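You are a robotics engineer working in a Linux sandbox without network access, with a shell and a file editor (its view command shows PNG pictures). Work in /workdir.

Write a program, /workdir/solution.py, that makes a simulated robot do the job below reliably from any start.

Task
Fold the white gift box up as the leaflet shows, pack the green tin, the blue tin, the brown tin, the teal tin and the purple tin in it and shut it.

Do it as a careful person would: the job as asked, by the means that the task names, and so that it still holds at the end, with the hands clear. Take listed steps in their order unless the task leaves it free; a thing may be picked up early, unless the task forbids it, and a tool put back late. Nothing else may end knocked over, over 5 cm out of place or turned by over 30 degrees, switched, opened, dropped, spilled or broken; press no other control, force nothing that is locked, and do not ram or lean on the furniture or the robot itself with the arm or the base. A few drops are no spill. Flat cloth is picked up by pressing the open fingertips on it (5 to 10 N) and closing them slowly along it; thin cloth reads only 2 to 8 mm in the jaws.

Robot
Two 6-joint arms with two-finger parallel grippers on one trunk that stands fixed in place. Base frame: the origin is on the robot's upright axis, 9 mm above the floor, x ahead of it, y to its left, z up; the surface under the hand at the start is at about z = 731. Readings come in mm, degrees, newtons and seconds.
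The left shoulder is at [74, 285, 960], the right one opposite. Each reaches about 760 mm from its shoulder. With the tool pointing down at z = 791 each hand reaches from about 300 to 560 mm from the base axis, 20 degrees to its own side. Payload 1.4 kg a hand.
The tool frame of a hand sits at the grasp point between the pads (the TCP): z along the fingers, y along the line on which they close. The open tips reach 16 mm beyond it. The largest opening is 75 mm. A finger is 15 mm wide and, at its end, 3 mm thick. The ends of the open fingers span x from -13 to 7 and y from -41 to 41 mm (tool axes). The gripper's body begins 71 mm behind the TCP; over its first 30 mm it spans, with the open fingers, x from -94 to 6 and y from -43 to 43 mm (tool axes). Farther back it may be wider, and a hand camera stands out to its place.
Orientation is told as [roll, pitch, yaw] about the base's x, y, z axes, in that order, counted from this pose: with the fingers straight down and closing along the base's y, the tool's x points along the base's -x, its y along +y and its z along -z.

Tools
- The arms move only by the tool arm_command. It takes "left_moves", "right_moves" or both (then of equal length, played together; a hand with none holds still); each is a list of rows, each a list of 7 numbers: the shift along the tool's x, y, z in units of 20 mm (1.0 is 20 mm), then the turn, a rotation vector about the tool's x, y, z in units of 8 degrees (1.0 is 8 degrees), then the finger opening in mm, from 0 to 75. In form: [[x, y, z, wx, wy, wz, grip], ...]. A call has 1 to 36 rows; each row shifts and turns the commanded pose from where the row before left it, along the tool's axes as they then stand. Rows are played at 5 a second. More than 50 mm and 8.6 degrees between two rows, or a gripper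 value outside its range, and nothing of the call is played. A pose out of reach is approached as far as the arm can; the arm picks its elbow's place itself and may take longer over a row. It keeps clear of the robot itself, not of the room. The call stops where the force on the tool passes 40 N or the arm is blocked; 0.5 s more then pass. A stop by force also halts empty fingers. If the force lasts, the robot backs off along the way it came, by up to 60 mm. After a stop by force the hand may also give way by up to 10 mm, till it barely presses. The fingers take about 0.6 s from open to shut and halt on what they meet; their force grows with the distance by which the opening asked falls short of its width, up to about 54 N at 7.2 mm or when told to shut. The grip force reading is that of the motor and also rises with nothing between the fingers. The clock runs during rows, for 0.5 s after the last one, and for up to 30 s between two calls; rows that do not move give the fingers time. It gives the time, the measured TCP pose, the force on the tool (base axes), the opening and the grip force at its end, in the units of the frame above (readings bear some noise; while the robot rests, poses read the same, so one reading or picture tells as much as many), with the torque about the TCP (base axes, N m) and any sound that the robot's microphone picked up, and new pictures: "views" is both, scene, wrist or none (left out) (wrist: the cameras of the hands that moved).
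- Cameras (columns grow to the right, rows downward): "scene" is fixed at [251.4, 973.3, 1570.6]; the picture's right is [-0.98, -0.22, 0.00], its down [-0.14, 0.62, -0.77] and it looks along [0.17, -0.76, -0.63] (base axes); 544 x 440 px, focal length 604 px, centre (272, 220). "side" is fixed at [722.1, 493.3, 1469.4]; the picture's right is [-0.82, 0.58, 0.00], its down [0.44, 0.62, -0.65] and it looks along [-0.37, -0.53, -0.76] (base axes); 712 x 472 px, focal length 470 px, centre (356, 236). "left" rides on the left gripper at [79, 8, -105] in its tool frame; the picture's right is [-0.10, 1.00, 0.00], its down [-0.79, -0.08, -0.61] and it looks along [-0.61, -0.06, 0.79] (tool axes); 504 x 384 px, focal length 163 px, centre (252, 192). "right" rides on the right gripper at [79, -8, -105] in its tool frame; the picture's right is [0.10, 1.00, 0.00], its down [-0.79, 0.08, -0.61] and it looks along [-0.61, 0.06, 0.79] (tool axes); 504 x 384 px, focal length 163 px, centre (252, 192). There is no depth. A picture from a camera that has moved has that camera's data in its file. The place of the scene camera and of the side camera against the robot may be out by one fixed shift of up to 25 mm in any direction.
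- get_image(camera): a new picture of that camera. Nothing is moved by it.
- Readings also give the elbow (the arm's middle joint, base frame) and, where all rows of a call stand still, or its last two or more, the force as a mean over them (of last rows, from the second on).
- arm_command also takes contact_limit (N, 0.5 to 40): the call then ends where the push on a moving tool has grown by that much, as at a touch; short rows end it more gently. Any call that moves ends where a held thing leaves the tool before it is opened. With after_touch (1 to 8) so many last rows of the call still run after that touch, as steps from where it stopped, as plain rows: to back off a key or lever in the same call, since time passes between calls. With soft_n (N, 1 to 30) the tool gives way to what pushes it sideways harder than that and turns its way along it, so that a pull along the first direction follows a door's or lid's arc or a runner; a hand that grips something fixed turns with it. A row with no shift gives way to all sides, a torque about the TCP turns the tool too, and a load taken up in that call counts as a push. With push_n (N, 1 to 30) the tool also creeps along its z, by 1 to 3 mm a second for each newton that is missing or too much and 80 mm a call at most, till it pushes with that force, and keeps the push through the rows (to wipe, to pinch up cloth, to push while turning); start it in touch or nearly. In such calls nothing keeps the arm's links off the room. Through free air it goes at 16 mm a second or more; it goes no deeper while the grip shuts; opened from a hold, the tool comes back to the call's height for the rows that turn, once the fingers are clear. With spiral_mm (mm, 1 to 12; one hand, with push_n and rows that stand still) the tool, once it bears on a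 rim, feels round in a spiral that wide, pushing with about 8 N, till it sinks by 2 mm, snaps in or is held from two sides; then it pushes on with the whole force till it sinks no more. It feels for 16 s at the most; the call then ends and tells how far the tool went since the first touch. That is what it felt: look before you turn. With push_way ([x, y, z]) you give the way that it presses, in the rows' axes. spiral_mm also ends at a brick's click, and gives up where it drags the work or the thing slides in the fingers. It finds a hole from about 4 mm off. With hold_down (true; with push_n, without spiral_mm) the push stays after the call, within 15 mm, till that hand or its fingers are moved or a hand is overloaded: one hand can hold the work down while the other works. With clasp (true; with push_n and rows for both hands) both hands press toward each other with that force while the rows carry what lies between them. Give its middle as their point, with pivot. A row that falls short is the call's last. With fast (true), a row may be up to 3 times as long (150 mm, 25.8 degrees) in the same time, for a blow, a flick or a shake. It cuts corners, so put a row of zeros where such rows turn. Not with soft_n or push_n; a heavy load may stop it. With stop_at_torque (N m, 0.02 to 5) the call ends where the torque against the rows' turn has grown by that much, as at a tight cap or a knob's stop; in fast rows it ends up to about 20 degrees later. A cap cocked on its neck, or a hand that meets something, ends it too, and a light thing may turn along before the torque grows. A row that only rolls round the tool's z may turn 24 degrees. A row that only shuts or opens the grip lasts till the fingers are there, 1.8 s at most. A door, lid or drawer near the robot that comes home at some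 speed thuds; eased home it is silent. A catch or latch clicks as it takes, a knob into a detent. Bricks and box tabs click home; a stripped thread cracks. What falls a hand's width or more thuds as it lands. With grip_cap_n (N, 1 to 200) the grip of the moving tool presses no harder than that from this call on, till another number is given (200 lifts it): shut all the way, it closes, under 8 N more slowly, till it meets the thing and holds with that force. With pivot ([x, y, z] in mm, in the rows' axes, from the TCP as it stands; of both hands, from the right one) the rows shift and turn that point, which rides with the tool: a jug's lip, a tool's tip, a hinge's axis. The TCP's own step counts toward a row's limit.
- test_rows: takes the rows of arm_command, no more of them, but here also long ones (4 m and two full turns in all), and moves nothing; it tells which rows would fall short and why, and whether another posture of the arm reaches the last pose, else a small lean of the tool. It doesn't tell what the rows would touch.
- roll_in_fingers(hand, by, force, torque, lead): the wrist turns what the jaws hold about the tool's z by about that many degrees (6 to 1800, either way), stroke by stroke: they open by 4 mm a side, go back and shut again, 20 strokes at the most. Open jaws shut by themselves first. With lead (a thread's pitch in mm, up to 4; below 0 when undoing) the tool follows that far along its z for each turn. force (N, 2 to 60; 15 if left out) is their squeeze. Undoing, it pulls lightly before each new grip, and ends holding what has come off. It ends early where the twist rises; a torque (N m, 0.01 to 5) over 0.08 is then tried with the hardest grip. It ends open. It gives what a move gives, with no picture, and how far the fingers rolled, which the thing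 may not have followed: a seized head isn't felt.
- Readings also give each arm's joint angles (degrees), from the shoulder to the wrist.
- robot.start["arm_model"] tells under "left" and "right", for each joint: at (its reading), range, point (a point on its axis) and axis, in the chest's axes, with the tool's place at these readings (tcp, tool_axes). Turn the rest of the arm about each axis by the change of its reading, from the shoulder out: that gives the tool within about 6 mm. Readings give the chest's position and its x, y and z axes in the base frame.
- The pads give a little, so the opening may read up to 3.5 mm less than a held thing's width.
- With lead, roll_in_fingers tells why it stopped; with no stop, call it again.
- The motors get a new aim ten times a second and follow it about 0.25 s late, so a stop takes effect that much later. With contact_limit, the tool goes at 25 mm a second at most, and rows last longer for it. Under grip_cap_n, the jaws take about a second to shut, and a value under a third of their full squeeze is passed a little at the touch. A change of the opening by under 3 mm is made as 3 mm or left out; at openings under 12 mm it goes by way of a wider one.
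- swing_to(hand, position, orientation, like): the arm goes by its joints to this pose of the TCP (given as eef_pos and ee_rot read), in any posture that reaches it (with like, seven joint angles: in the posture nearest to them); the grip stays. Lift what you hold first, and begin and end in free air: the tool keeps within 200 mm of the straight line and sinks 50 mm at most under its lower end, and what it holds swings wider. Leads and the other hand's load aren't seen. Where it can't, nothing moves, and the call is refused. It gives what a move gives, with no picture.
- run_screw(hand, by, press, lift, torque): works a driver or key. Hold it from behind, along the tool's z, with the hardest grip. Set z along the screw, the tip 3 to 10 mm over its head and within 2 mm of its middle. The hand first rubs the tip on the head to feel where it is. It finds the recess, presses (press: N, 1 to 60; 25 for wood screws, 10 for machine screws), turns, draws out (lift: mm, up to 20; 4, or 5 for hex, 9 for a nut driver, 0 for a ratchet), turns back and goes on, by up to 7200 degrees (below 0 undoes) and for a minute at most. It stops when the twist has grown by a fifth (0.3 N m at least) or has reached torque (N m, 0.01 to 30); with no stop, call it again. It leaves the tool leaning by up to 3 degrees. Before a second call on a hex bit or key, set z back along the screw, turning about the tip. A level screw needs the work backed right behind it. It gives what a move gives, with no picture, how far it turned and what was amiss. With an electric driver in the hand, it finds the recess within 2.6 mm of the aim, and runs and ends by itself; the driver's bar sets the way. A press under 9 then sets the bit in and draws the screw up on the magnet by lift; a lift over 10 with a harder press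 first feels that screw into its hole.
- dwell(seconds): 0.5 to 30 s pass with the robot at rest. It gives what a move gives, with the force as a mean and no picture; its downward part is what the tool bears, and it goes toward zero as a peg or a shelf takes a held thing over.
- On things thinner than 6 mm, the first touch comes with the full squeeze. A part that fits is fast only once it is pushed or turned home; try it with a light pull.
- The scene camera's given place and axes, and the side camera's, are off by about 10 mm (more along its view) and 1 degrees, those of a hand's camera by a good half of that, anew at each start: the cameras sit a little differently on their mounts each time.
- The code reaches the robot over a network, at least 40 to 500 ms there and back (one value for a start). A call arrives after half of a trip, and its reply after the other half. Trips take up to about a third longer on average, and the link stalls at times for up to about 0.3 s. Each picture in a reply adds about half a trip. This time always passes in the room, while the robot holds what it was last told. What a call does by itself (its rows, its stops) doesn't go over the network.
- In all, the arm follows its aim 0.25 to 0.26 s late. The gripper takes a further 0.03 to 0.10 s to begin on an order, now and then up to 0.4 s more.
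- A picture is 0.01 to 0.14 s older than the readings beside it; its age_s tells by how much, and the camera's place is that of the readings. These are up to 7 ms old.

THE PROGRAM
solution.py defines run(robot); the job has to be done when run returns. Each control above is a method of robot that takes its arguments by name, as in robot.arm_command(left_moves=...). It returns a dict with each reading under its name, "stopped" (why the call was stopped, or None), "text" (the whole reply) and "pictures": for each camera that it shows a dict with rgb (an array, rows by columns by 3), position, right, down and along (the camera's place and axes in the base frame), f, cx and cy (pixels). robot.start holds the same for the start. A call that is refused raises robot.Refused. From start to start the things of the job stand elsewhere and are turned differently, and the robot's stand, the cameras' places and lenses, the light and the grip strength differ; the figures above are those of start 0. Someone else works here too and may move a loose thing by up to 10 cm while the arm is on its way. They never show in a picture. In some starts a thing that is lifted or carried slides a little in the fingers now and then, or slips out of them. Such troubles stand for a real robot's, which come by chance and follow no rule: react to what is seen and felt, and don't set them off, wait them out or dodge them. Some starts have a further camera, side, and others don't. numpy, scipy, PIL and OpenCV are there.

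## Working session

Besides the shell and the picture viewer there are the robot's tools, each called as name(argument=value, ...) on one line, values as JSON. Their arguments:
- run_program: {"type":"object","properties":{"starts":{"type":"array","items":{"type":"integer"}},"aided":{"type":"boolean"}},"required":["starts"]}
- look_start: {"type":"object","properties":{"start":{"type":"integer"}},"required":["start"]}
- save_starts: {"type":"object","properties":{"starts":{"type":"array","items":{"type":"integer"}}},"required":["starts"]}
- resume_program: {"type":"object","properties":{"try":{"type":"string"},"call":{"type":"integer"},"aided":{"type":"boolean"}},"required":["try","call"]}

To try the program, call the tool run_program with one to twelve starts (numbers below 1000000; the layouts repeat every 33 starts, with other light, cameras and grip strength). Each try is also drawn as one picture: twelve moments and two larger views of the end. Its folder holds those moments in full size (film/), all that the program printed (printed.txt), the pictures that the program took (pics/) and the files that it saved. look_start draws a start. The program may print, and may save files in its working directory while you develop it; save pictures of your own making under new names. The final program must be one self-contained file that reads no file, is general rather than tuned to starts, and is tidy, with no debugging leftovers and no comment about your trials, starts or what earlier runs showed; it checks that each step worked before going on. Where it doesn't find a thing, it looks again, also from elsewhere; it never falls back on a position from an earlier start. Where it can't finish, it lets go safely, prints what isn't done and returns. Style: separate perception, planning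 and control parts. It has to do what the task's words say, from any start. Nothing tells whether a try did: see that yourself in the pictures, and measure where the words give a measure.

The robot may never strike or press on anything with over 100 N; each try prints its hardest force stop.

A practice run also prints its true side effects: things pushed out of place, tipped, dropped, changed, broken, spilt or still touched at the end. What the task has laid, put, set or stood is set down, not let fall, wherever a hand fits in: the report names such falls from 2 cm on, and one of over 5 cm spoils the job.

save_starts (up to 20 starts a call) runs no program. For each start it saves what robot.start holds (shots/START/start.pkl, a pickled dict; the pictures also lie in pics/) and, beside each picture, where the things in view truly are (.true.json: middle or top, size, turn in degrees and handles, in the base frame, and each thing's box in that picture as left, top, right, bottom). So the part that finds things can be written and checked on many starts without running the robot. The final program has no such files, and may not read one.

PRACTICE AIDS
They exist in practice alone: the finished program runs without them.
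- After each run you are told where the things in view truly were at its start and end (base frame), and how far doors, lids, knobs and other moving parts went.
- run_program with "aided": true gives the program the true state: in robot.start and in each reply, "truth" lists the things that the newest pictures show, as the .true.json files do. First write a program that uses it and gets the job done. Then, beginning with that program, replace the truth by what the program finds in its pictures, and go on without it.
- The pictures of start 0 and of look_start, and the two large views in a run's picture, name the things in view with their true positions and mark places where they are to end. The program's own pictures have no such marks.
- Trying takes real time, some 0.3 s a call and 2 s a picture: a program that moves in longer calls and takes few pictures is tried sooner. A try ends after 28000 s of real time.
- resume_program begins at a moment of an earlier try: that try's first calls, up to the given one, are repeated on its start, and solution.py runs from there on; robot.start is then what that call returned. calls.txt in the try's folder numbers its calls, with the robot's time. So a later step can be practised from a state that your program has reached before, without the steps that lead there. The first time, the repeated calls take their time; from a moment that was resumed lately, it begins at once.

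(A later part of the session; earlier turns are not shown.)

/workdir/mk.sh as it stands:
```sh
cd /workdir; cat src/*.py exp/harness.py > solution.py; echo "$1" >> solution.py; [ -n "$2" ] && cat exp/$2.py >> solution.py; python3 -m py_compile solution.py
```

```bash
cd /workdir && cat src/e_tsteps.py src/d_seec.py
```

```text
# The order of the folds, and where the box and the tins have to be for them.

class Step:
    """One fold: its strokes, the angles that it should leave (the first must reach `least`),
    the angles to try when reading them, and a place (x, y, yaw) of the box that suits the arms."""

    def __init__(self, label, strokes, leaves, least, scans, suits):
        self.label, self.strokes, self.leaves, self.least, self.scans, self.suits = label, strokes, leaves, least, scans, suits

    def done(self, angles):
        return angles[next(iter(self.leaves))] >= self.least


def scan(name, first, last, step=2):
    return [{name: angle} for angle in np.arange(first, last, step)]


def lid_scan(backs, lids):
    return [dict(back=back, lid=slope - back) for back in backs for slope in np.arange(0, 186, 1.5)
            if lids[0] <= slope - back <= lids[1]]


def folding_steps():
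    tray, lid, wings, last = (400, 70, 8), (400, 130, 5), (400, 20, 42), (400, 30, 0)
    sides, ears = ("side+", "side-"), ("front ear+", "front ear-", "back ear+", "back ear-")
    standing, locked = lid_scan(range(0, 71, 5), (0, 45)), {name: 90 for name in (*sides, *ears[:2])}
    fronts = [dict(front=front, rim=rim, inner=inner) for front, rim, inner in
              [(90, 82, 98), *product(range(0, 76, 5), (0, 25, 50), (0, 35, 70))]]
    return [
        Step("loosening side+", partial(loosen_side, "side+"), {"side+": 14, "side-": 1}, 7,
             [scan("side+", 0, 40), scan("side-", 0, 60)], tray),
        Step("loosening side-", partial(loosen_side, "side-"), {"side-": 14, "side+": 45}, 7,
             [scan("side+", 0, 90), scan("side-", 0, 40)], tray),
        *[Step(f"raising {name}", partial(raise_side, name), {name: 89}, 84, [scan(name, 0, 116)], tray) for name in sides],
        *[Step(f"folding {name}", partial(fold_ear, name), {name: 78}, 55, [scan(name, -12, 120, 3)], tray) for name in ears],
        Step("loosening the front wall", loosen_front, {"front": 10}, 5, [scan("front", 0, 30, 1)], tray),
        Step("locking the front wall", roll_front, {**fronts[0], **locked}, 82, [fronts], tray),
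        Step("loosening the lid", loosen_lid, {"lid": 10}, 5, [scan("lid", 0, 30, 1)], lid),
        Step("raising the back wall", raise_back, {"back": 42, "lid": 20}, 22, [standing], lid),
        *[Step(f"folding {name}", partial(fold_wing, name), {name: 93, "back": 35, "lid": 20}, 78,
               [standing, scan(name, -12, 130, 3), standing], wings) for name in ("wing+", "wing-")],
        Step("folding the flap", fold_flap, {"flap": 65, "back": 33, "lid": 20}, 42,
             [standing, scan("flap", -12, 110, 3), standing], last),
        Step("shutting the lid", shut_lid, {"lid": 91, "back": 89, "flap": 88, "wing+": 90, "wing-": 90}, 84,
             [lid_scan(range(29, 90, 5), (10, 94))], last)]


def plan_step(planner, step):
    """The strokes of the working and the helping hand, and their cost. The front wall's has to leave
    room for the helping hand to press its top afterwards."""
    options, *helping = step.strokes(planner.angles)
    if step.strokes is not roll_front:
        return planner.best_pair(options, *helping)
    plans = []
    for half in (options[:2], options[2:]):
        with suppress(OutOfReach):
            clasp, helper, cost = planner.best_pair(half, *helping)
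            plans.append((clasp, helper, max(cost, rim_press(planner, clasp).cost)))
    if not plans:
        raise OutOfReach("the two hands can't get at the front wall")
    return min(plans, key=lambda plan: plan[2])


def step_cost(planner, step):
    with suppress(OutOfReach):
        return plan_step(planner, step)[2]
    return 14.0


def rim_press(planner, clasp):
    other, tool = other_hand(clasp.hand), planner.box @ clasp.marks[-1].tools(clasp.attitude)
    spheres = planner.spheres(clasp.hand, planner.commands(clasp.hand, tool), tool)
    return planner.best(press_rim(), [other], {other: spheres})


def box_body(edges, angles):
    """Points all over the box, in its own axes."""
    frames = panel_frames(angles)
    rims = [apply(frame, edges.points[edges.panel == index][::4]) for index, frame in enumerate(frames.values())]
    return np.vstack(rims + [apply(frames[name], PANELS[name].outline.mean(0) + square_grid(50, 50)) for name in ("floor", "lid")])


def placed(places, points):
    """Points of the box at each of several places (x, y, z, yaw)."""
    ahead, left = heading(places[:, 3:]), heading(places[:, 3:] + 90)
    return places[:, None, :3] + points[:, :1] * ahead + points[:, 1:2] * left + points[:, 2:] * EZ


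def better_place(scene, steps):
    """A place of the box where these steps can be made, above all the first. Gives its pose,
    the tins that are in the way, and the points that they have to keep clear of."""
    estimator, bench, colours = scene.estimator, scene.bench, list(scene.loose)
    here, angles = estimator.part("place"), estimator.angles()
    places = here + np.array(list(product(range(-180, 181, 20), range(-300, 301, 25), [0], range(-72, 73, 8))))
    unsuited = (((places[:, [0, 1, 3]] - steps[0].suits) / (60, 110, 17)) ** 2).sum(1)
    places, unsuited = places[unsuited < 9], unsuited[unsuited < 9]
    body = box_body(estimator.edges, angles)
    fingers = vec(0, -205 if angles["front"] < 45 else -135, 0) + np.outer((-45, 0, 45), EX)

    def gaps(at, points):
        points = placed(at, points)
        room = np.minimum(bench.room(points), block_distance(points, *Planner.TRUNK[0]) - 10).min(1)
        return np.column_stack([room] + [np.linalg.norm(points - scene.loose[colour], axis=-1).min(1) - TIN_RADIUS
                                         for colour in colours])

    shares = np.linspace(0, 1, 7)
    on_the_way = np.min([gaps(here + share * (places - here), body) for share in shares[1:]], 0)
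    blocked = on_the_way < np.minimum(10, gaps(here[None], body) - 3)
    blocked[:, 1:] |= gaps(places, fingers)[:, 1:] < 10
    on_bench = bench.inset(placed(places, square_grid(85, 85))).min(1) > 0
    effort = 0.8 * blocked[:, 1:].sum(1) + np.linalg.norm((places - here) / (300, 300, 1, 120), axis=1)
    order, best = np.where(on_bench & ~blocked[:, 0], unsuited + 1.5 * effort, np.inf), (np.inf, None)
    for tried in range(40):
        index = order.argmin()
        if np.isinf(order[index]) or best[0] < 0.8 + 0.2 * tried:
            break
        box, bent, total = pose(turn(EZ, places[index, 3]), places[index, :3]), angles, effort[index]
        moved = list(compress(colours, blocked[index, 1:]))
        for step, weight in zip(steps, [3, 3 if len(steps) == 2 else 0.5] + [0.5] * len(steps)):
            if total < best[0]:
                total += weight * max(0, step_cost(Planner(scene, moved, box, bent), step) - EASY)
                bent = {**bent, **step.leaves}
        if total < best[0]:
            with suppress(OutOfReach):
                total += max(0, box_move(Planner(scene, moved), box)[2] - EASY)
                best = min(best, (total, index))
        order += 2 * np.exp(-(((places - places[index]) / (30, 50, 1, 11)) ** 2).sum(1))
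        order[index] = np.inf
    if best[1] is None:
        raise OutOfReach("there is no better place for the box")
    goal = places[best[1]]
    swept = np.vstack([*placed(here + np.outer(shares, goal - here), body), *placed(goal[None], fingers)])
    return pose(turn(EZ, goal[3]), goal[:3]), list(compress(colours, blocked[best[1], 1:])), swept


def box_move(planner, goal):
    """The strokes of one hand, or of both, that bring the box to a pose, and their cost."""
    slide = inverse(planner.box) @ goal
    if planner.angles["front"] < 82:
        return planner.best_pair(*slide_blank(slide))
    choice = planner.best(carry_tray(slide))
    return choice, None, choice.cost


def tin_parking(scene, colour, swept, near):
    """A stroke that sets a tin down on a free spot near a point, clear of the swept points."""
    bench, planner = scene.bench, Planner(scene, [colour])
    spots = apply(bench.frame, square_grid(20, 600))
    spots = spots[(bench.inset(spots) > 40) & (bench.room(spots) > 42) & (spots[:, 0] > 220)]
    spots = spots[np.argsort(np.linalg.norm(spots - near, axis=1))]
    to_box = inverse(planner.box)
    for points, room in ((swept * (1, 1, 0), 60), (np.reshape(scene.tins(), (-1, 3)) * (1, 1, 0), 72)):
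        spots = spots[np.linalg.norm(spots[:, None] * (1, 1, 0) - points, axis=-1).min(1) > room]
    while len(spots):
        choices = planner.rank(carry_tin(*apply(to_box, [scene.loose[colour], spots[0]]), planner.angles["side+"] > 45), keep=1)
        if choices and choices[0].cost < FAIR:
            return choices[0]
        spots = spots[np.linalg.norm(spots - spots[0], axis=1) > 50]
    raise OutOfReach(f"there is nowhere to put the {colour} tin")


def tin_drag(scene, colour):
    """A stroke that draws a tin toward the robot over bare bench."""
    planner, start, options = Planner(scene, [colour]), scene.loose[colour], []
    hindrances = np.vstack([planner.tins, np.c_[apply(planner.box, square_grid(48, 96)), np.full(25, 15)]])
    for direction, length in product(range(105, 256, 15), (40, 80, 130)):
        shift = length * heading(direction)
        way = start + np.outer(np.linspace(0, 1, 9), shift)
        room = np.minimum(scene.bench.room(way), sphere_gaps(way[:, None], vec(0), hindrances))
        if room.min() > min(TIN_RADIUS + 8, room[0] - 3):
            gain = np.subtract(*[min(np.linalg.norm((end - arm.base)[:2]) for arm in planner.arms.values()) for end in way[[0, -1]]])
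            options += drag_tin(apply(inverse(planner.box), start), shift @ planner.box[:3, :3], (130 - gain) / 60)
    return planner.best(options)


def tin_packing(scene, colour):
    """A stroke that sets a tin on one of the five spots of the floor, or None."""
    planner = Planner(scene, [colour])
    spots = [spot for spot in TIN_SPOTS if all(np.linalg.norm(spot - taken) > 55 for taken in scene.packed.values())]
    start = apply(inverse(planner.box), scene.loose[colour])
    choices = planner.rank([option for spot in spots for option in carry_tin(start, spot, True)], keep=1)
    return min((choice for choice in choices if choice.cost < FAIR), default=None,
               key=lambda choice: choice.cost + (choice.goal[0] + choice.goal[1] / 2) / 150)


def lookouts(planner, target, spots):
    """Options that put the fingertips on one of these spots (base axes, the first preferred)
    with a point in clear view of the hand's camera."""
    options, to_box = [], inverse(planner.box)
    for spot in spots:
        sight = target - spot
        facing, pitch = azimuth(sight), np.clip(azimuth((120 - sight[2], np.hypot(*sight[:2]) + 80)) - 25, 0, 30)
        poses = attitudes(facing * vec(1, 0.7, 0.3), pitch * vec(1, 0.5, 0),
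                          cost=lambda f, p, _: abs(f - facing) / 80 + (pitch - p) / 40)
        options.append(Option([Mark(apply(to_box, spot), TIPS, OPEN, swing=to_box[:3, :3])], poses, (),
                              np.linalg.norm(spot - spots[0]) / 150))
    return options


def resting_place(planner, hand, eyes, others):
    """Where a hand waits: aside, with the box in view, and hiding little of it from the fixed cameras."""
    side = 1 if hand == "left" else -1
    spots = [vec(x, side * y + 20, planner.box[2, 3] + height) for height in (240, 330)
             for x, y in [*product((330, 270, 390), (390, 460, 310)), (200, 560), (130, 580)]]
    corners = np.vstack([apply(planner.box @ frame, PANELS[name].outline) for name, frame in panel_frames(planner.angles).items()])

    def cost(choice):
        centres, radii = planner.arms[hand].hull(choice.tools[-1], OPEN)
        return choice.cost + 12 * np.mean([behind_spheres(unit(corners - eye), centres - eye, radii) for eye in eyes])

    choices = planner.rank(lookouts(planner, apply(planner.box, (0, 15 + 75 * side, 0)), spots), [hand], others, keep=2)
    if not choices:
        raise Trouble(f"the {hand} hand has nowhere to wait")
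    return min(choices, key=cost)


TIN_SPOTS = [vec(x, y + 2, CARD) for x, y in ((0, 0), *product((-45, 45), (-45, 45)))]
EASY, FAIR = 2.2, 3.2


class Scene:
    """What is known of the box, the tins and the bench, kept up to date from pictures."""

    def __init__(self, estimator):
        self.estimator, self.bench, self.surveyed = estimator, None, []
        self.loose, self.packed, self.setbacks = {}, {}, []

    def tins(self, without=()):
        """Where the tins' feet are, in base axes."""
        packed = {colour: apply(self.estimator.box(), spot) for colour, spot in self.packed.items()}
        return [place for colour, place in {**self.loose, **packed}.items() if colour not in without]

    def find_blank(self, views):
        """Search the whole bench for the flat blank; says whether it was there."""
        estimator = self.estimator
        estimator.reset(estimator.blocks["place"], (400, 100, 740, 0), (1, 1, 10, 1))
        score, slide = max((estimator.search(view, 290, 180) for view in views), key=lambda found: found[0])
        estimator.expect_shift(30, 6, estimator.box() @ slide)
        return score > 0.14

    def survey(self, views):
        """Take in pictures of the flat blank, and draw up the bench and the tins from all so far."""
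        estimator = self.estimator
        for view in sorted(views, key=lambda view: -estimator.search(view, 72, 12)[0]):
            if view.name in HANDS:
                estimator.see_fingers(view)
            score, slide = estimator.search(view, 72, 12)
            if score > 0.06 and estimator.see_box(view, slide) > 0.6:
                self.surveyed.append(view)
        self.loose = find_tins(estimator, self.surveyed, TIN_HUES, apply(estimator.box(), (60, -100, 0)), 460)
        self.bench = Bench(estimator, self.surveyed, self.loose.values())

    def follow_box(self, view, without=()):
        """Take in a picture of the box, which may have been moved; gives the share of edges that fit."""
        estimator = self.estimator
        estimator.clutter = tin_spheres(self.tins())
        estimator.expect_shift(1.5, 0.7)
        here, (there, slide) = estimator.search(view, 0, 0, without)[0], estimator.search(view, 120, 45, without)
        if there > max(0.25, here + 0.12):
            estimator.expect_shift(25, 6, estimator.box() @ slide)
        return estimator.see_box(view, without=without)

    def read_angles(self, views, trials):
        """Take the trial that pictures already followed bear out best."""
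        scores = sum(self.estimator.rate_angles(view, trials) for view in views)
        for name, angle in trials[scores.argmax()].items():
            self.estimator.expect_angle(name, angle, 3)

    def follow_tins(self, views):
        """Find the loose tins again, in case one has been moved."""
        if self.loose:
            places = np.array(list(self.loose.values()))
            middle, reach = (places.max(0) + places.min(0)) / 2, np.ptp(places, axis=0).max() / 2 + 130
            for colour, place in find_tins(self.estimator, views, self.loose, middle, reach).items():
                gaps = {other: np.linalg.norm(place - known) for other, known in self.loose.items()}
                if gaps.pop(colour) > 15 and min(gaps.values(), default=99) > 35:
                    self.loose[colour] = place


def tin_spheres(feet):
    return np.array([(*(foot + TIN_HEIGHT / 2 * EZ), TIN_RADIUS + 4) for foot in feet]).reshape(-1, 4)
```

```bash
cd /workdir && cat src/d_see.py
```

```text
# ---------------------------------------------------------------------------
# Perception
# ---------------------------------------------------------------------------

class View:
    """One picture with its lens and the arm readings that go with it."""

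    def __init__(self, name, picture, joints, gaps):
        self.name, self.joints, self.gaps = name, joints, gaps
        self.rgb = np.asarray(picture["rgb"], np.uint8)
        self.stated = camera_pose(picture)
        self.focal = picture["f"]
        self.centre = vec(picture["cx"], picture["cy"]) - 0.5
        self.grey = cv2.GaussianBlur(self.rgb.astype(np.float32) @ np.float32([0.55, 0.4, 0.05]), (0, 0), 0.7)
        self.slopes = np.dstack(np.gradient(np.log(self.grey + 15))[::-1])
        self.colour = cv2.GaussianBlur(self.rgb.astype(np.float32), (0, 0), 1.0) + 5
        self.paleness = np.log(self.grey + 15) / 2 - 3 * coolness(self.colour)

    def edge_strength(self, pixels, normals, reach):
        """0 to 1: how plainly an edge with that normal runs within `reach` of each pixel."""
        if not len(pixels):
            return np.zeros(0)
        offsets = np.arange(-reach - 1, reach + 2)
        slopes = sample(self.slopes, pixels[:, None] + offsets[:, None] * normals[:, None])
        across = np.abs((slopes * normals[:, None]).sum(-1))
        along = np.abs((slopes * (normals[:, None, ::-1] * (1, -1))).sum(-1))
        plain = np.maximum(0, across - 2 * along) ** 2
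        return (plain / (plain + 0.02 ** 2) * (1 - 0.5 * (offsets / (reach + 1)) ** 2)).max(1)

    def project(self, points):
        return self.centre + self.focal * points[..., :2] / np.maximum(points[..., 2:], 1.0)

    def rays(self, pixels):
        flat = (np.asarray(pixels, float) - self.centre) / self.focal
        return np.concatenate([flat, np.ones_like(flat[..., :1])], -1)

    def shows(self, points, border=3):
        pixels = self.project(points)
        size = self.grey.shape[::-1]
        return (points[..., 2] > 15) & ((pixels > border) & (pixels < np.subtract(size, border + 1))).all(-1)

    def normal_rates(self, points, normals):
        """Pixels moved along each picture normal per mm that a point moves (camera axes)."""
        depth = points[:, 2:]
        return self.focal / depth * np.c_[normals, -(normals * points[:, :2] / depth).sum(1)]


def coolness(colours):
    """Above zero for the blue and green of the bench tops, about zero for card."""
    cool, red = colours[..., 1:].max(-1), colours[..., 0]
    return (cool - red) / (cool + red)


def masked(image, hidden):
    """The image with no value where it is hidden, nor from its border on."""
    return np.pad(np.where(hidden, np.nan, image)[1:-1, 1:-1], 1, constant_values=np.nan).astype(np.float32)


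def sample(image, pixels):
    count = pixels.size // 2
    rows = np.resize(np.clip(pixels, -1e4, 1e4).astype(np.float32), (count // 512 + 1, 512, 2))
    values = cv2.remap(image, rows, None, cv2.INTER_LINEAR, borderMode=cv2.BORDER_REPLICATE)
    return values.reshape(-1, *image.shape[2:])[:count].reshape(pixels.shape[:-1] + image.shape[2:])


def nearest_steps(grey, pixels, normals, spread, either_way):
    """Offset along each normal of the likeliest step from bright to dark, and its contrast."""
    reach = int(min(30, np.ceil(2.5 * spread.max()))) + 2
    offsets = np.arange(-reach - 2, reach + 3)
    along = np.c_[-normals[:, 1], normals[:, 0]][:, None]
    line = pixels[:, None] + offsets[:, None] * normals[:, None]
    profile = sum(sample(grey, line + shift * along) for shift in (-1.5, 0, 1.5)) / 3
    drop = profile[:, :-2] - profile[:, 2:]
    drop = np.where(either_way[:, None], np.abs(drop), drop)
    before, here, after = drop[:, :-2], drop[:, 1:-1], drop[:, 2:]
    contrast = np.maximum(here, 0) / (np.maximum(profile[:, :-4], profile[:, 4:]) + 15)
    merit = np.sqrt(np.minimum(contrast, 0.3)) * np.exp(-0.5 * (offsets[2:-2] / (1.5 * spread[:, None] + 1)) ** 2)
    rows, best = np.arange(len(pixels)), np.argmax(merit * (here >= before) * (here >= after), 1)
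    a, b, c = before[rows, best], here[rows, best], after[rows, best]
    return offsets[best + 2] + np.clip(0.5 * (a - c) / (a - 2 * b + c - 1e-6), -1, 1), contrast[rows, best]


def robust_step(rates, misses, weights, tolerance, prior_information, current):
    """One Gauss-Newton step that lets outliers fade; gives the step and the information."""
    step = np.zeros(len(current))
    for widen in (2.0, 1.4, 1.0, 1.0):
        fade = 1 / (1 + ((misses - rates @ step) / (widen * tolerance)) ** 2) ** 2
        weighted = rates.T * (weights * fade)
        information = weighted @ rates + prior_information
        step = np.linalg.solve(information, weighted @ misses - prior_information @ current)
    return step, information


class BoxEdges:
    """Points along the cut edges and creases of the blank, and which of them a camera sees."""

    SPACING, GRID, CORNER = 5.0, 2.0, vec(-140, -195)

    def __init__(self):
        self.names = list(PANELS)
        rows = []
        for index, panel in enumerate(PANELS.values()):
            for edge in panel.free_edges:
                rows += self._along(panel.outline[edge], panel.outline[edge + 1], index, False)
            if panel.parent:
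                rows += self._along(panel.outline[-1], panel.outline[0], index, True)
        for x0, x1, y0, y1 in SLOTS:
            rows += self._along(vec(x1 - 2, y0, CARD / 2), vec(x0 + 2, y0, CARD / 2), 0, False)
            rows += self._along(vec(x0 + 2, y1, CARD / 2), vec(x1 - 2, y1, CARD / 2), 0, False)
        self.points, self.outward, self.panel, self.crease = (np.array(column) for column in zip(*rows))
        self.parent = np.array([self.names.index(p.parent or "floor") for p in PANELS.values()])
        self.carries = np.eye(len(self.names), dtype=bool)
        for index in range(1, len(self.names)):
            self.carries[index] |= self.carries[self.parent[index]]
        self.labels = np.full((int(560 * self.GRID), int(280 * self.GRID)), 255, np.uint8)
        for index, panel in enumerate(PANELS.values()):
            cv2.fillPoly(self.labels, [self._cells(panel.outline)], index)
        for x0, x1, y0, y1 in SLOTS:
            cv2.fillPoly(self.labels, [self._cells(np.array([(x0, y0), (x1, y0), (x1, y1), (x0, y1)]))], 255)

    def _along(self, a, b, index, crease):
        count = max(1, round(np.linalg.norm(b - a) / self.SPACING))
        return [(a + (k + 0.5) / count * (b - a), np.cross(unit(b - a), EZ), index, crease) for k in range(count)]

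    def _cells(self, points):
        cells = np.round((points[..., :2] - self.CORNER) * self.GRID)
        return np.clip(cells, 0, np.subtract(self.labels.shape[::-1], 1)).astype(np.int32)

    def hanging_on(self, creases):
        return self.carries[self.panel][:, [self.names.index(name) for name in creases]].any(1)

    def covers(self, points):
        """Whether points (box axes) lie under the flat blank."""
        cells = self._cells(points)
        return self.labels[cells[..., 1], cells[..., 0]] < 255

    def hits(self, frames, eye, points):
        """For each panel and ray from the eye through a point: how far behind the point they meet."""
        rays = unit(points - eye)
        origins = np.einsum("pji,pj->pi", frames[:, :3, :3], eye - frames[:, :3, 3])
        local = rays @ frames[:, :3, :3]
        depth = (CARD / 2 - origins[:, 2:]) / np.where(np.abs(local[..., 2]) < 1e-6, 1e-6, local[..., 2])
        cells = self._cells(origins[:, None] + depth[..., None] * local)
        met = (self.labels[cells[..., 1], cells[..., 0]] == np.arange(len(frames))[:, None]) & (depth > 0)
        return np.where(met, depth - np.linalg.norm(points - eye, axis=1), np.inf)

    def visible(self, frames, eye, chosen=slice(None)):
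        """Index, place and outward direction of the points in sight; the card's half thickness
        as a vector where its cut face shows; and whether more card lies behind them."""
        index = np.arange(len(self.points))[chosen]
        panel, crease = self.panel[index], self.crease[index]
        own, parent = frames[panel], frames[self.parent[panel]]
        points = np.einsum("nij,nj->ni", own[:, :3, :3], self.points[index]) + own[:, :3, 3]
        outward = np.einsum("nij,nj->ni", own[:, :3, :3], self.outward[index])
        face, parent_face = own[:, :3, 2], parent[:, :3, 2]
        to_eye = unit(eye - points)
        facing, parent_facing = (face * to_eye).sum(1), (parent_face * to_eye).sum(1)
        aside = unit(np.cross(np.cross(face, outward), to_eye))
        aside *= np.sign((aside * outward).sum(1))[:, None]
        cut_shows = ((outward * to_eye).sum(1) > 0) & ~crease
        ridge = crease & (facing * parent_facing < 0)
        near = np.sign(facing)[:, None] * face * CARD / 2
        bend = (face * parent_face).sum(1)
        corner = (near + np.sign(parent_facing)[:, None] * parent_face * CARD / 2) / np.maximum(1 + bend, 0.7)[:, None]
        points = points + np.where(ridge[:, None], aside * CARD * 0.43,
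                                   np.where(crease[:, None], corner, near * ~cut_shows[:, None]))
        depth = self.hits(frames, eye, points + aside * np.where(cut_shows, 2.5, 1.2)[:, None])
        columns = np.arange(len(index))
        depth[panel, columns] = np.inf
        depth[self.parent[panel[crease]], columns[crease]] = np.inf
        depth = depth.min(0)
        keep = (depth > np.where(crease, -1, 4)) & ~(crease & (bend > 0.9))
        on_card = np.isfinite(depth) | (crease & ~ridge)
        return index[keep], points[keep], aside[keep], (near * cut_shows[:, None])[keep], on_card[keep]


class Estimator:
    """A Kalman filter over the box's place and creases and the errors of the arms and cameras,
    fed by the edges of the box in the pictures."""

    PLAY = vec(0.2, 0.15, 0.25, 0.6, 0.5, 0.4)
    ROCK = vec(0.3, 0.15, 0.15)
    FINGER_OUTLINE = np.array([(7.1, 23.4, -57), (7, 21.6, -49.2), (6.6, 6.4, -12), (6.3, 1.8, 14.6),
                               (6.3, 0, 14.6), (-7.6, 0, 14.6), (-17.6, 0, 4), (-39.4, 0, -30)])

    def __init__(self, arms):
        self.arms, self.edges = arms, BoxEdges()
        self.blocks, means, spreads = {}, [], []
        parts = [("place", np.zeros(4), np.ones(4)), ("rock", np.zeros(3), self.ROCK),
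                 ("angles", np.zeros(len(CREASES)), np.full(len(CREASES), 0.05))]
        for name in HANDS:
            parts += [((name, "offset"), np.zeros(6), vec(1.3, 0.8, 0.9, 2.3, 2.3, 1.5)),
                      ((name, "sag"), vec(0, 0.03, 0.15, 0.3, 0.3, 0), vec(0.01, 0.06, 0.15, 0.3, 0.4, 0.01)),
                      ((name, "play"), np.zeros(6), self.PLAY),
                      ((name, "slack"), np.zeros(3), np.full(3, 2.0)),
                      ((name, "mount"), np.zeros(6), vec(3, 3, 6, 0.45, 0.45, 0.45))]
        parts += [((name, "mount"), np.zeros(6), vec(13, 13, 18, 0.8, 0.8, 0.8)) for name in ("scene", "side")]
        for key, mean, spread in parts:
            self.blocks[key] = np.arange(len(means), len(means) + len(mean))
            means += list(mean)
            spreads += list(spread)
        self.state, self.covariance = np.array(means), np.diag(np.square(spreads))
        self.clutter = np.zeros((0, 4))

    def part(self, key, state=None):
        return (self.state if state is None else state)[self.blocks[key]]

    def reset(self, indices, values, spreads):
        self.covariance[indices, :] = self.covariance[:, indices] = 0
        self.covariance[indices, indices] = np.square(spreads)
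        self.state[indices] = values

    def box(self, state=None):
        """The box's axes as it lies flat on the bench."""
        x, y, z, yaw = self.part("place", state)
        return pose(turn(EZ, yaw), (x, y, z))

    def angles(self):
        return dict(zip(CREASES, self.part("angles")))

    def angle_spread(self, name):
        index = self.blocks["angles"][CREASES.index(name)]
        return np.sqrt(self.covariance[index, index])

    def expect_angle(self, name, degrees, spread):
        self.reset(self.blocks["angles"][CREASES.index(name)], degrees, spread)

    def expect_shift(self, millimetres, degrees, box=None):
        indices = self.blocks["place"][[0, 1, 3]]
        self.covariance[indices, indices] += np.square([millimetres, millimetres, degrees])
        if box is not None:
            self.state[indices] = box[0, 3], box[1, 3], azimuth(box[:3, 0])

    def arm_moved(self, name, joint_travel):
        indices = self.blocks[name, "play"]
        kept = 0.9 * np.exp(-joint_travel / 40)
        self.state[indices] *= kept
        self.covariance[indices, :] *= kept
        self.covariance[:, indices] *= kept
        self.covariance[indices, indices] += (1 - kept ** 2) * self.PLAY ** 2

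    def joint_error(self, name, joints, state=None):
        return (self.part((name, "offset"), state) + self.part((name, "play"), state)
                + self.part((name, "sag"), state) * self.arms[name].weight_torques(joints))

    def tool(self, name, joints, state=None):
        """Where a tool truly is at these joint readings."""
        tool = self.arms[name].chain(joints + self.joint_error(name, joints, state))[0]
        return tool @ pose(None, self.part((name, "slack"), state))

    def readings_for(self, name, tool):
        """The joint readings at which a tool truly stands at this pose."""
        joints = self.arms[name].solve(tool @ pose(None, -self.part((name, "slack"))))[0]
        return joints - self.joint_error(name, joints)

    def mount(self, name, state=None):
        return self.arms[name].camera @ twist(self.part((name, "mount"), state))

    def camera(self, view, state=None):
        if view.name in HANDS:
            return self.tool(view.name, view.joints[view.name], state) @ self.mount(view.name, state)
        return view.stated @ twist(self.part((view.name, "mount"), state))

    def _camera_in_box(self, view, state=None):
        return inverse(self.box(state) @ twist(np.r_[0, 0, self.part("rock", state), 0])) @ self.camera(view, state)

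    def hidden(self, view):
        """Mask of the pixels that the robot or a tin covers."""
        mask = np.zeros(view.grey.shape, np.uint8)
        to_camera = inverse(self.camera(view))
        spheres = [self.clutter]
        for name in HANDS:
            if name == view.name:
                mask |= self._own_hand(view)
            else:
                centres, radii = self.arms[name].hull(self.tool(name, view.joints[name]), view.gaps[name])
                spheres.append(np.c_[centres, radii + 5])
        spheres = np.vstack(spheres)
        centres = apply(to_camera, spheres[:, :3])
        rows, columns = mask.shape
        rays = unit(view.rays(np.stack(np.meshgrid(np.arange(2, columns, 4), np.arange(2, rows, 4)), -1)))
        covered = behind_spheres(rays, centres, spheres[:, 3]).astype(np.uint8)
        return mask | cv2.resize(covered, (columns, rows), interpolation=cv2.INTER_NEAREST)

    def _own_hand(self, view):
        mask = np.zeros(view.grey.shape, np.uint8)
        opening = (0, view.gaps[view.name] / 2, 0)
        tip = np.array([(7, 0, 16), (-8, 0, 16), (7, 2, 16), (7, 7, -12), (7, 0, -12), (-30, 0, -12)]) + opening
        root = np.array([(7, 7, -12), (-30, 0, -12), (7, 23, -49), (7, 25, -62), (7, 0, -62),
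                         (-85, 0, -52), (-85, 24, -66)]) + opening
        body = np.array([(x, y, z) for x in (7, -94) for y in (-45, 45) for z in (-58, -85)]
                        + [(-15, y, -150) for y in (-30, 30)])
        for piece in (tip, root, tip * (1, -1, 1), root * (1, -1, 1), body):
            pixels = view.project(apply(inverse(self.mount(view.name)), piece))
            cv2.fillConvexPoly(mask, cv2.convexHull(pixels.astype(np.int32)), 1)
        return cv2.dilate(mask, np.ones((9, 9), np.uint8))

    def see_fingers(self, view):
        """Find how a hand's camera sits on its mount from the outline of its fingers."""
        points, along = [], []
        for edge, count in enumerate((5, 12, 12, 2, 0, 6, 8)):
            a, b = self.FINGER_OUTLINE[edge:edge + 2] + (0, view.gaps[view.name] / 2, 0)
            points += [a + (k + 0.5) / count * (b - a) for k in range(count)]
            along += [unit(b - a)] * count
        points = np.vstack([points, np.multiply(points, (1, -1, 1))])
        along = np.vstack([along, np.multiply(along, (-1, 1, -1))])
        indices = self.blocks[view.name, "mount"]
        prior = self.covariance[np.ix_(indices, indices)] + np.diag(np.square([0.2, 0.2, 0.4, 0.03, 0.03, 0.1]))
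        change = np.zeros(6)
        for spread in (6, 4, 3, 2, 1.2, 0.8, 0.6):
            to_camera = inverse(self.mount(view.name) @ twist(change))
            local = apply(to_camera, points)
            pixels = view.project(local)
            normals = unit(view.project(apply(to_camera, points + 0.1 * along)) - pixels)[:, ::-1] * (1, -1)
            misses, contrast = nearest_steps(view.grey, pixels, normals, np.full(len(pixels), spread),
                                             np.zeros(len(pixels), bool))
            rate = view.normal_rates(local, normals)
            step, information = robust_step(-np.c_[rate, np.radians(np.cross(local, rate))], misses,
                                            (contrast > 0.08) / spread ** 2, spread, np.linalg.inv(prior), change)
            change += step
        quality = np.mean((np.abs(misses) < 1) & (contrast > 0.08))
        if quality > 0.6:
            self._absorb(np.eye(len(self.state))[indices], prior, change, information)
        return quality

    def feel(self, name, joints, spot, height):
        """Take in that a spot of a hand bears on something of that height; gives how far off that was."""
        def above(state):
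            return apply(inverse(self.box(state)) @ self.tool(name, joints, state), spot)[2] - height

        miss, noise = above(self.state), 0.7 ** 2
        rates = np.array([[above(self.state + 0.01 * row) - miss for row in np.eye(len(self.state))]]) / 0.01
        prior = rates @ self.covariance @ rates.T
        if abs(miss) < 13:
            self._absorb(rates, prior, -miss * prior[0] / (prior[0] + noise), 1 / prior + 1 / noise)
        return miss

    def _absorb(self, rates, prior, change, information):
        gain = self.covariance @ rates.T @ np.linalg.inv(prior)
        self.state += gain @ change
        self.covariance -= gain @ (prior - np.linalg.inv(information)) @ gain.T
        self.covariance = (self.covariance + self.covariance.T) / 2

    def _view_rates(self, view, camera):
        """How the camera's pose against the box, and the creases, follow from the state."""
        rates = np.zeros((6 + len(CREASES), len(self.state)))
        rates[6:, self.blocks["angles"]] = np.eye(len(CREASES))
        for key, indices in self.blocks.items():
            if key in ("place", "rock") or key[0] == view.name:
                for index in indices:
                    state = self.state.copy()
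                    state[index] += 0.01
                    moved = self._camera_in_box(view, state)
                    rates[:6, index] = np.r_[apply(inverse(camera), moved[:3, 3]), rotation_between(camera, moved)] / 0.01
        return rates

    def _outline(self, view, hidden, camera, angles, chosen=slice(None)):
        """The box's edge points in a picture, as the model has them."""
        frames = np.array(list(panel_frames(dict(zip(CREASES, angles))).values()))
        index, points, aside, thickness, on_card = self.edges.visible(frames, camera[:3, 3], chosen)
        to_camera = inverse(camera)
        keep = view.shows(apply(to_camera, points))
        cells = np.round(view.project(apply(to_camera, points[keep]))).astype(int)
        keep[keep] = hidden[cells[:, 1], cells[:, 0]] == 0
        local = apply(to_camera, points[keep])
        normals = unit((aside[keep] @ camera[:3, :3])[:, :2])
        rate = view.normal_rates(local, normals)
        return SimpleNamespace(frames=frames, panel=self.edges.panel[index[keep]], points=points[keep], local=local,
                               pixels=view.project(local), normals=normals, rate=rate, on_card=on_card[keep],
                               crease=self.edges.crease[index[keep]],
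                               band=np.abs((rate * (thickness[keep] @ camera[:3, :3])).sum(1)))

    def _outline_rates(self, outline, camera):
        columns = [-outline.rate, -np.radians(np.cross(outline.local, outline.rate))]
        rate = outline.rate @ camera[:3, :3].T
        for index, name in enumerate(CREASES, 1):
            frame, panel = outline.frames[index], PANELS[name]
            motion = np.cross(frame[:3, :3] @ panel.axis, outline.points - apply(frame, panel.hinge))
            columns.append(np.radians((motion * rate).sum(1)) * self.edges.carries[outline.panel, index])
        return np.column_stack(columns)

    def rate_angles(self, view, trials):
        """How well a picture bears out each trial, a dict of angles for some of the creases."""
        hidden, camera, angles, chosen = self.hidden(view), view.in_box, self.angles(), self.edges.hanging_on(trials[0])
        scores = []
        for trial in trials:
            outline = self._outline(view, hidden, camera, {**angles, **trial}.values(), chosen)
            strength = view.edge_strength(outline.pixels, outline.normals, 2)
            scores.append(np.sum((strength - 0.4) * np.where(outline.crease, 0.4, 1)))
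        return np.array(scores)

    def search(self, view, millimetres, degrees, without=()):
        """The slide of the box over the bench that best fits its silhouette to a picture, and how well."""
        camera, hidden = self._camera_in_box(view), self.hidden(view)
        frames = np.array(list(panel_frames(self.angles()).values()))
        _, points, aside, _, on_card = self.edges.visible(frames, camera[:3, 3], ~self.edges.hanging_on(without))
        points, aside = points[~on_card][::2], aside[~on_card][::2]
        if len(points) < 10:
            return 0.0, np.eye(4)
        paleness = masked(view.paleness, hidden)
        best = (0.0, np.eye(4))
        for step, reach, swing in ((12, millimetres, degrees), (4, 16, 4)):
            pairs = np.array([points - step * aside, points + step * aside])
            shifts = square_grid(step, reach)
            around, best = best[1], (-1.0, best[1])
            for yaw in np.arange(-swing, swing + 0.1, step / 4):
                to_camera = inverse(camera) @ around
                local = apply(to_camera @ pose(turn(EZ, yaw)), pairs) + (shifts @ to_camera[:3, :3].T)[:, None, None]
                values = sample(paleness, view.project(local.astype(np.float32)))
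                scores = np.nansum(np.clip((values[:, 0] - values[:, 1]) / 0.5, 0, 1) - 0.35, 1) / len(points)
                if scores.max() > best[0]:
                    best = (scores.max(), around @ pose(turn(EZ, yaw), shifts[scores.argmax()]))
        return best

    def see_box(self, view, slide=None, without=()):
        """Fit the box, but for what hangs on some creases, to a picture and take the result in, beginning
        where a search has found it if there was one. Gives the share of edges that fit."""
        hidden, start = self.hidden(view), self._camera_in_box(view)
        view.in_box, rates = start, self._view_rates(view, start)
        noise = np.r_[0.4, 0.4, 0.6, 0.1, 0.1, 0.1, np.minimum(1.0, [self.angle_spread(n) for n in CREASES])]
        prior = rates @ self.covariance @ rates.T + np.diag(noise ** 2)
        first = start if slide is None else inverse(slide) @ start
        change = np.r_[apply(inverse(start), first[:3, 3]), rotation_between(start, first), np.zeros(len(CREASES))]
        for narrowing in (1.0, 0.7, 0.45, 0.28, 0.15, 0.07, 0.03, 0.0):
            camera = start @ twist(change[:6])
            outline = self._outline(view, hidden, camera, self.part("angles") + change[6:], ~self.edges.hanging_on(without))
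            if len(outline.pixels) < 25:
                return 0.0
            slopes = self._outline_rates(outline, camera)
            spread = narrowing * np.minimum(np.sqrt(((slopes @ prior) * slopes).sum(1)), 14 if slide is None else 5)
            spread += 0.6 + 0.4 * outline.band
            misses, contrast = nearest_steps(view.grey, outline.pixels, outline.normals, spread, outline.on_card)
            misses -= 0.6 * np.clip(misses, -outline.band, outline.band)
            trust = np.clip(contrast / np.where(outline.on_card, 0.06, 0.12) - 0.3, 0, 1) / (1 + outline.on_card)
            step, information = robust_step(slopes, misses, 0.5 * trust / spread ** 2, spread,
                                            np.linalg.inv(prior), change)
            change += step
        fits = (np.abs(misses) < 1.2 + 0.4 * outline.band) & (trust > 0.1)
        quality = np.average(fits, weights=np.where(outline.on_card, 0.2, 1))
        self.last = (view, hidden, outline, fits)  # DEV
        if quality > 0.45:
            self._absorb(rates, prior, change, information)
            view.in_box = start @ twist(change[:6])
        return quality
```

```bash
cd /workdir && cat src/d_seeb.py vw.py show.sh; ./mk.sh
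```

```text
TIN_RADIUS, TIN_HEIGHT = 25.0, 26.0
TIN_HUES = {"green": 125, "blue": 225, "brown": 22, "teal": 180, "purple": 272}


def tin_scores(view, camera, hidden, feet, colour):
    """Up to 1: how much of the outline of a tin of that colour a picture shows at each place."""
    around = heading(np.arange(0, 360, 15))
    rim = feet[:, None] + TIN_RADIUS * around
    rim[..., 2] += TIN_HEIGHT * (((camera[:3, 3] - rim) * around).sum(-1) < 0)
    on, beyond = view.project(apply(inverse(camera), [rim, rim + 3 * around]).astype(np.float32))
    step = beyond - on + 1.2 * unit(beyond - on)
    toward, off = np.moveaxis(view.colour @ heading(vec(0, 120, 240) - TIN_HUES[colour])[:, :2], -1, 0)
    likeness = masked(np.maximum(toward - 0.9 * np.abs(off), 0), hidden)
    inside, outside = sample(likeness, on - step), sample(likeness, on + step)
    return np.nansum(np.tanh(3 * np.maximum(0, inside - outside) / (inside + 20)), 1) / len(around)


def find_tin(estimator, view, colour, around, reach):
    """The likeliest place of a tin's foot within `reach` of a point, and its score."""
    camera, hidden = estimator.box() @ view.in_box, estimator.hidden(view)
    for step, extent in ((4, reach), (1, 7)):
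        feet = around + square_grid(step, extent)
        scores = tin_scores(view, camera, hidden, feet, colour)
        around = feet[scores.argmax()]
    return np.average(feet, 0, np.exp((scores - scores.max()) / 0.02)), scores.max()


def find_tins(estimator, views, colours, around, reach):
    """Where the tins of these colours stand, by the pictures together; those not seen are left out."""
    feet = around + square_grid(5, reach)
    size = round(np.sqrt(len(feet)))
    sights = [(view, estimator.box() @ view.in_box, estimator.hidden(view)) for view in views]
    scores = {colour: np.array([cv2.dilate(tin_scores(*sight, feet, colour).reshape(size, size), np.ones((5, 5))).ravel()
                                for sight in sights]) for colour in colours}
    found, vacant = {}, np.ones(len(feet))
    while scores:
        votes = {colour: (each ** 4).sum(0) * vacant for colour, each in scores.items()}
        colour = max(votes, key=lambda name: votes[name].max())
        spot = votes[colour].argmax()
        seen = [(*find_tin(estimator, view, colour, feet[spot], 16), view.name in HANDS)
                for view, score in zip(views, scores.pop(colour)[:, spot]) if score > 0.55]
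        if seen:
            found[colour] = np.average([place for place, _, _ in seen], 0,
                                       [score ** 8 * (1 + 3 * close) for _, score, close in seen])
            vacant *= np.linalg.norm(feet - found[colour], axis=1) > 1.7 * TIN_RADIUS
    return found


class Bench:
    """A plan of the bench top, made while the blank lies flat: its near edge and the things that stand on it.
    Its axes have their origin on the edge in front of the robot, x across the bench."""

    CELL, CORNER, SHAPE = 5.0, vec(-100, -900, 0), (170, 340, 76)
    HEIGHT_BY_WIDTH = (0, 45, 50), (0, 90, 280)
    CHEST = 190

    def __init__(self, estimator, views, tins):
        self.frame = self._near_edge(estimator, views)
        cells = np.moveaxis(np.indices(self.SHAPE[:2] + (1,))[..., 0], 0, -1)
        local = self.CORNER + self.CELL * cells
        points = apply(self.frame, local)
        ours = estimator.edges.covers(apply(inverse(estimator.box()), points))
        for tin in tins:
            ours |= np.linalg.norm(points - tin, axis=-1) < TIN_RADIUS + 6
        clear = self._seen_bare(estimator, views, points) | ndimage.binary_dilation(ours, iterations=2)
        taken = ndimage.binary_opening(~clear & (local[..., 0] > 10) & (points[..., 0] > self.CHEST), np.ones((4, 6)))
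        inward = ndimage.distance_transform_edt(taken, (self.CELL, 1e4))
        solid = np.interp(inward, *self.HEIGHT_BY_WIDTH)[..., None] > self.CELL * np.arange(self.SHAPE[2])
        self.distances = ndimage.distance_transform_edt(~solid, self.CELL).astype(np.float32)

    def room(self, points):
        """How far points are from the things on the bench."""
        cells = np.rint((apply(inverse(self.frame), points) - self.CORNER) / self.CELL).astype(int)
        return self.distances[tuple(np.moveaxis(np.clip(cells, 0, np.subtract(self.SHAPE, 1)), -1, 0))]

    def inset(self, points):
        """How far points lie behind the near edge."""
        return apply(inverse(self.frame), points)[..., 0]

    def _near_edge(self, estimator, views):
        level = estimator.box()[2, 3]
        points = (square_grid(self.CELL, 500) + (400, 0, level)).reshape(201, 201, 3)
        bare = points[self._seen_bare(estimator, views, points)]
        best = (-1, None)
        for angle in np.arange(-60, 60, 0.5):
            counts = np.histogram(bare @ heading(angle), np.arange(0, 500, 2.5))[0]
            rise = np.convolve(counts, np.r_[np.ones(10), -2 * np.ones(10)], "valid")
            if rise.max() > best[0]:
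                best = (rise.max(), pose(turn(EZ, angle), 2.5 * (rise.argmax() + 8) * heading(angle) + level * EZ))
        return best[1]

    @staticmethod
    def _seen_bare(estimator, views, points):
        card = estimator.edges.covers(apply(inverse(estimator.box()), points))
        border, bare = ndimage.binary_dilation(card, iterations=6) & ~card, np.zeros(card.shape, bool)
        for view in views:
            local = apply(inverse(estimator.box() @ view.in_box), points)
            tint = sample(masked(coolness(view.colour), estimator.hidden(view)), view.project(local))
            tints = [tint[region & np.isfinite(tint)] for region in (card, border)]
            if min(map(len, tints)) > 50:
                bare |= ndimage.binary_erosion(tint > np.mean([np.median(values) for values in tints]))
        return bare
exec(open('/workdir/dev.py').read())
def load(run):
    d=sorted(glob.glob(f'/workdir/runs/{run}*'))[0] if not run.startswith('/') else run
    start,vs=pickle.load(open(d+'/views.pkl','rb'));return Estimator({h:ArmModel(h,start) for h in HANDS}),vs
def mk(E,p,state=True):
    v=View(p['name'],dict(p['pic'],rgb=cv2.imdecode(p['png'],1)),p['joints'],p['gaps'])
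    if state: E.state,E.covariance=p['state'].copy(),p['cov'].astype(float)
    v.in_box=E._camera_in_box(v);return v
def draw(E,v,angles=None,size=420,names=None,pad=25):
    a={**E.angles(),**(angles or {})};o=E._outline(v,E.hidden(v),v.in_box,a.values());F=panel_frames(a)
    P=v.project(apply(inverse(v.in_box),np.vstack([apply(F[n],PANELS[n].outline) for n in names or PANELS])));H,W=v.grey.shape
    lo=np.clip(P.min(0)-pad,0,(W-20,H-20)).astype(int);hi=np.clip(P.max(0)+pad,lo+19,(W,H)).astype(int);k=size/(hi-lo).max()
    I=cv2.resize(v.rgb[lo[1]:hi[1],lo[0]:hi[0],::-1],None,fx=k,fy=k,interpolation=cv2.INTER_CUBIC)
    for p,c in zip(o.pixels,o.on_card): cv2.circle(I,tuple(int(round(x)) for x in (p-lo+.5)*k-.5),0 if size<400 else 1,(255,100,0) if c else (0,255,0),-1)
    return I
if __name__=='__main__' and len(sys.argv)>2:
    E,vs=load(sys.argv[1]);a,b=map(int,sys.argv[2:4]);ims=[];names=sys.argv[4].split(',') if len(sys.argv)>4 else None
    for p in vs:
        if a<=p['n']<=b:
            v=mk(E,p);q=vs[min(p['k']+1,len(vs)-1)]
            for k,x in p['ang'].items(): E.expect_angle(k,x,2)
            S=Scene(E);S.loose,S.packed=p['loose'],p['packed'];ql=S.follow_box(v);I=draw(E,v,names=names);cv2.putText(I,f"{p['n']} {p['name']} {ql:.2f}",(3,14),0,.5,(0,255,255));ims.append(I)
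    grid(ims,min(3,len(ims)))
for r in $(ls -d /workdir/runs/* | sort | tail -${1:-1}); do echo "== ${r##*/}"; grep -v '^ *\.\?$' $r/printed.txt | tr '\n' '~' | sed 's/~  *\([^ ]\)/ |\1/g; s/  */ /g' | tr '~' '\n' | tail -${2:-60} | cut -c1-${3:-900}; done
```

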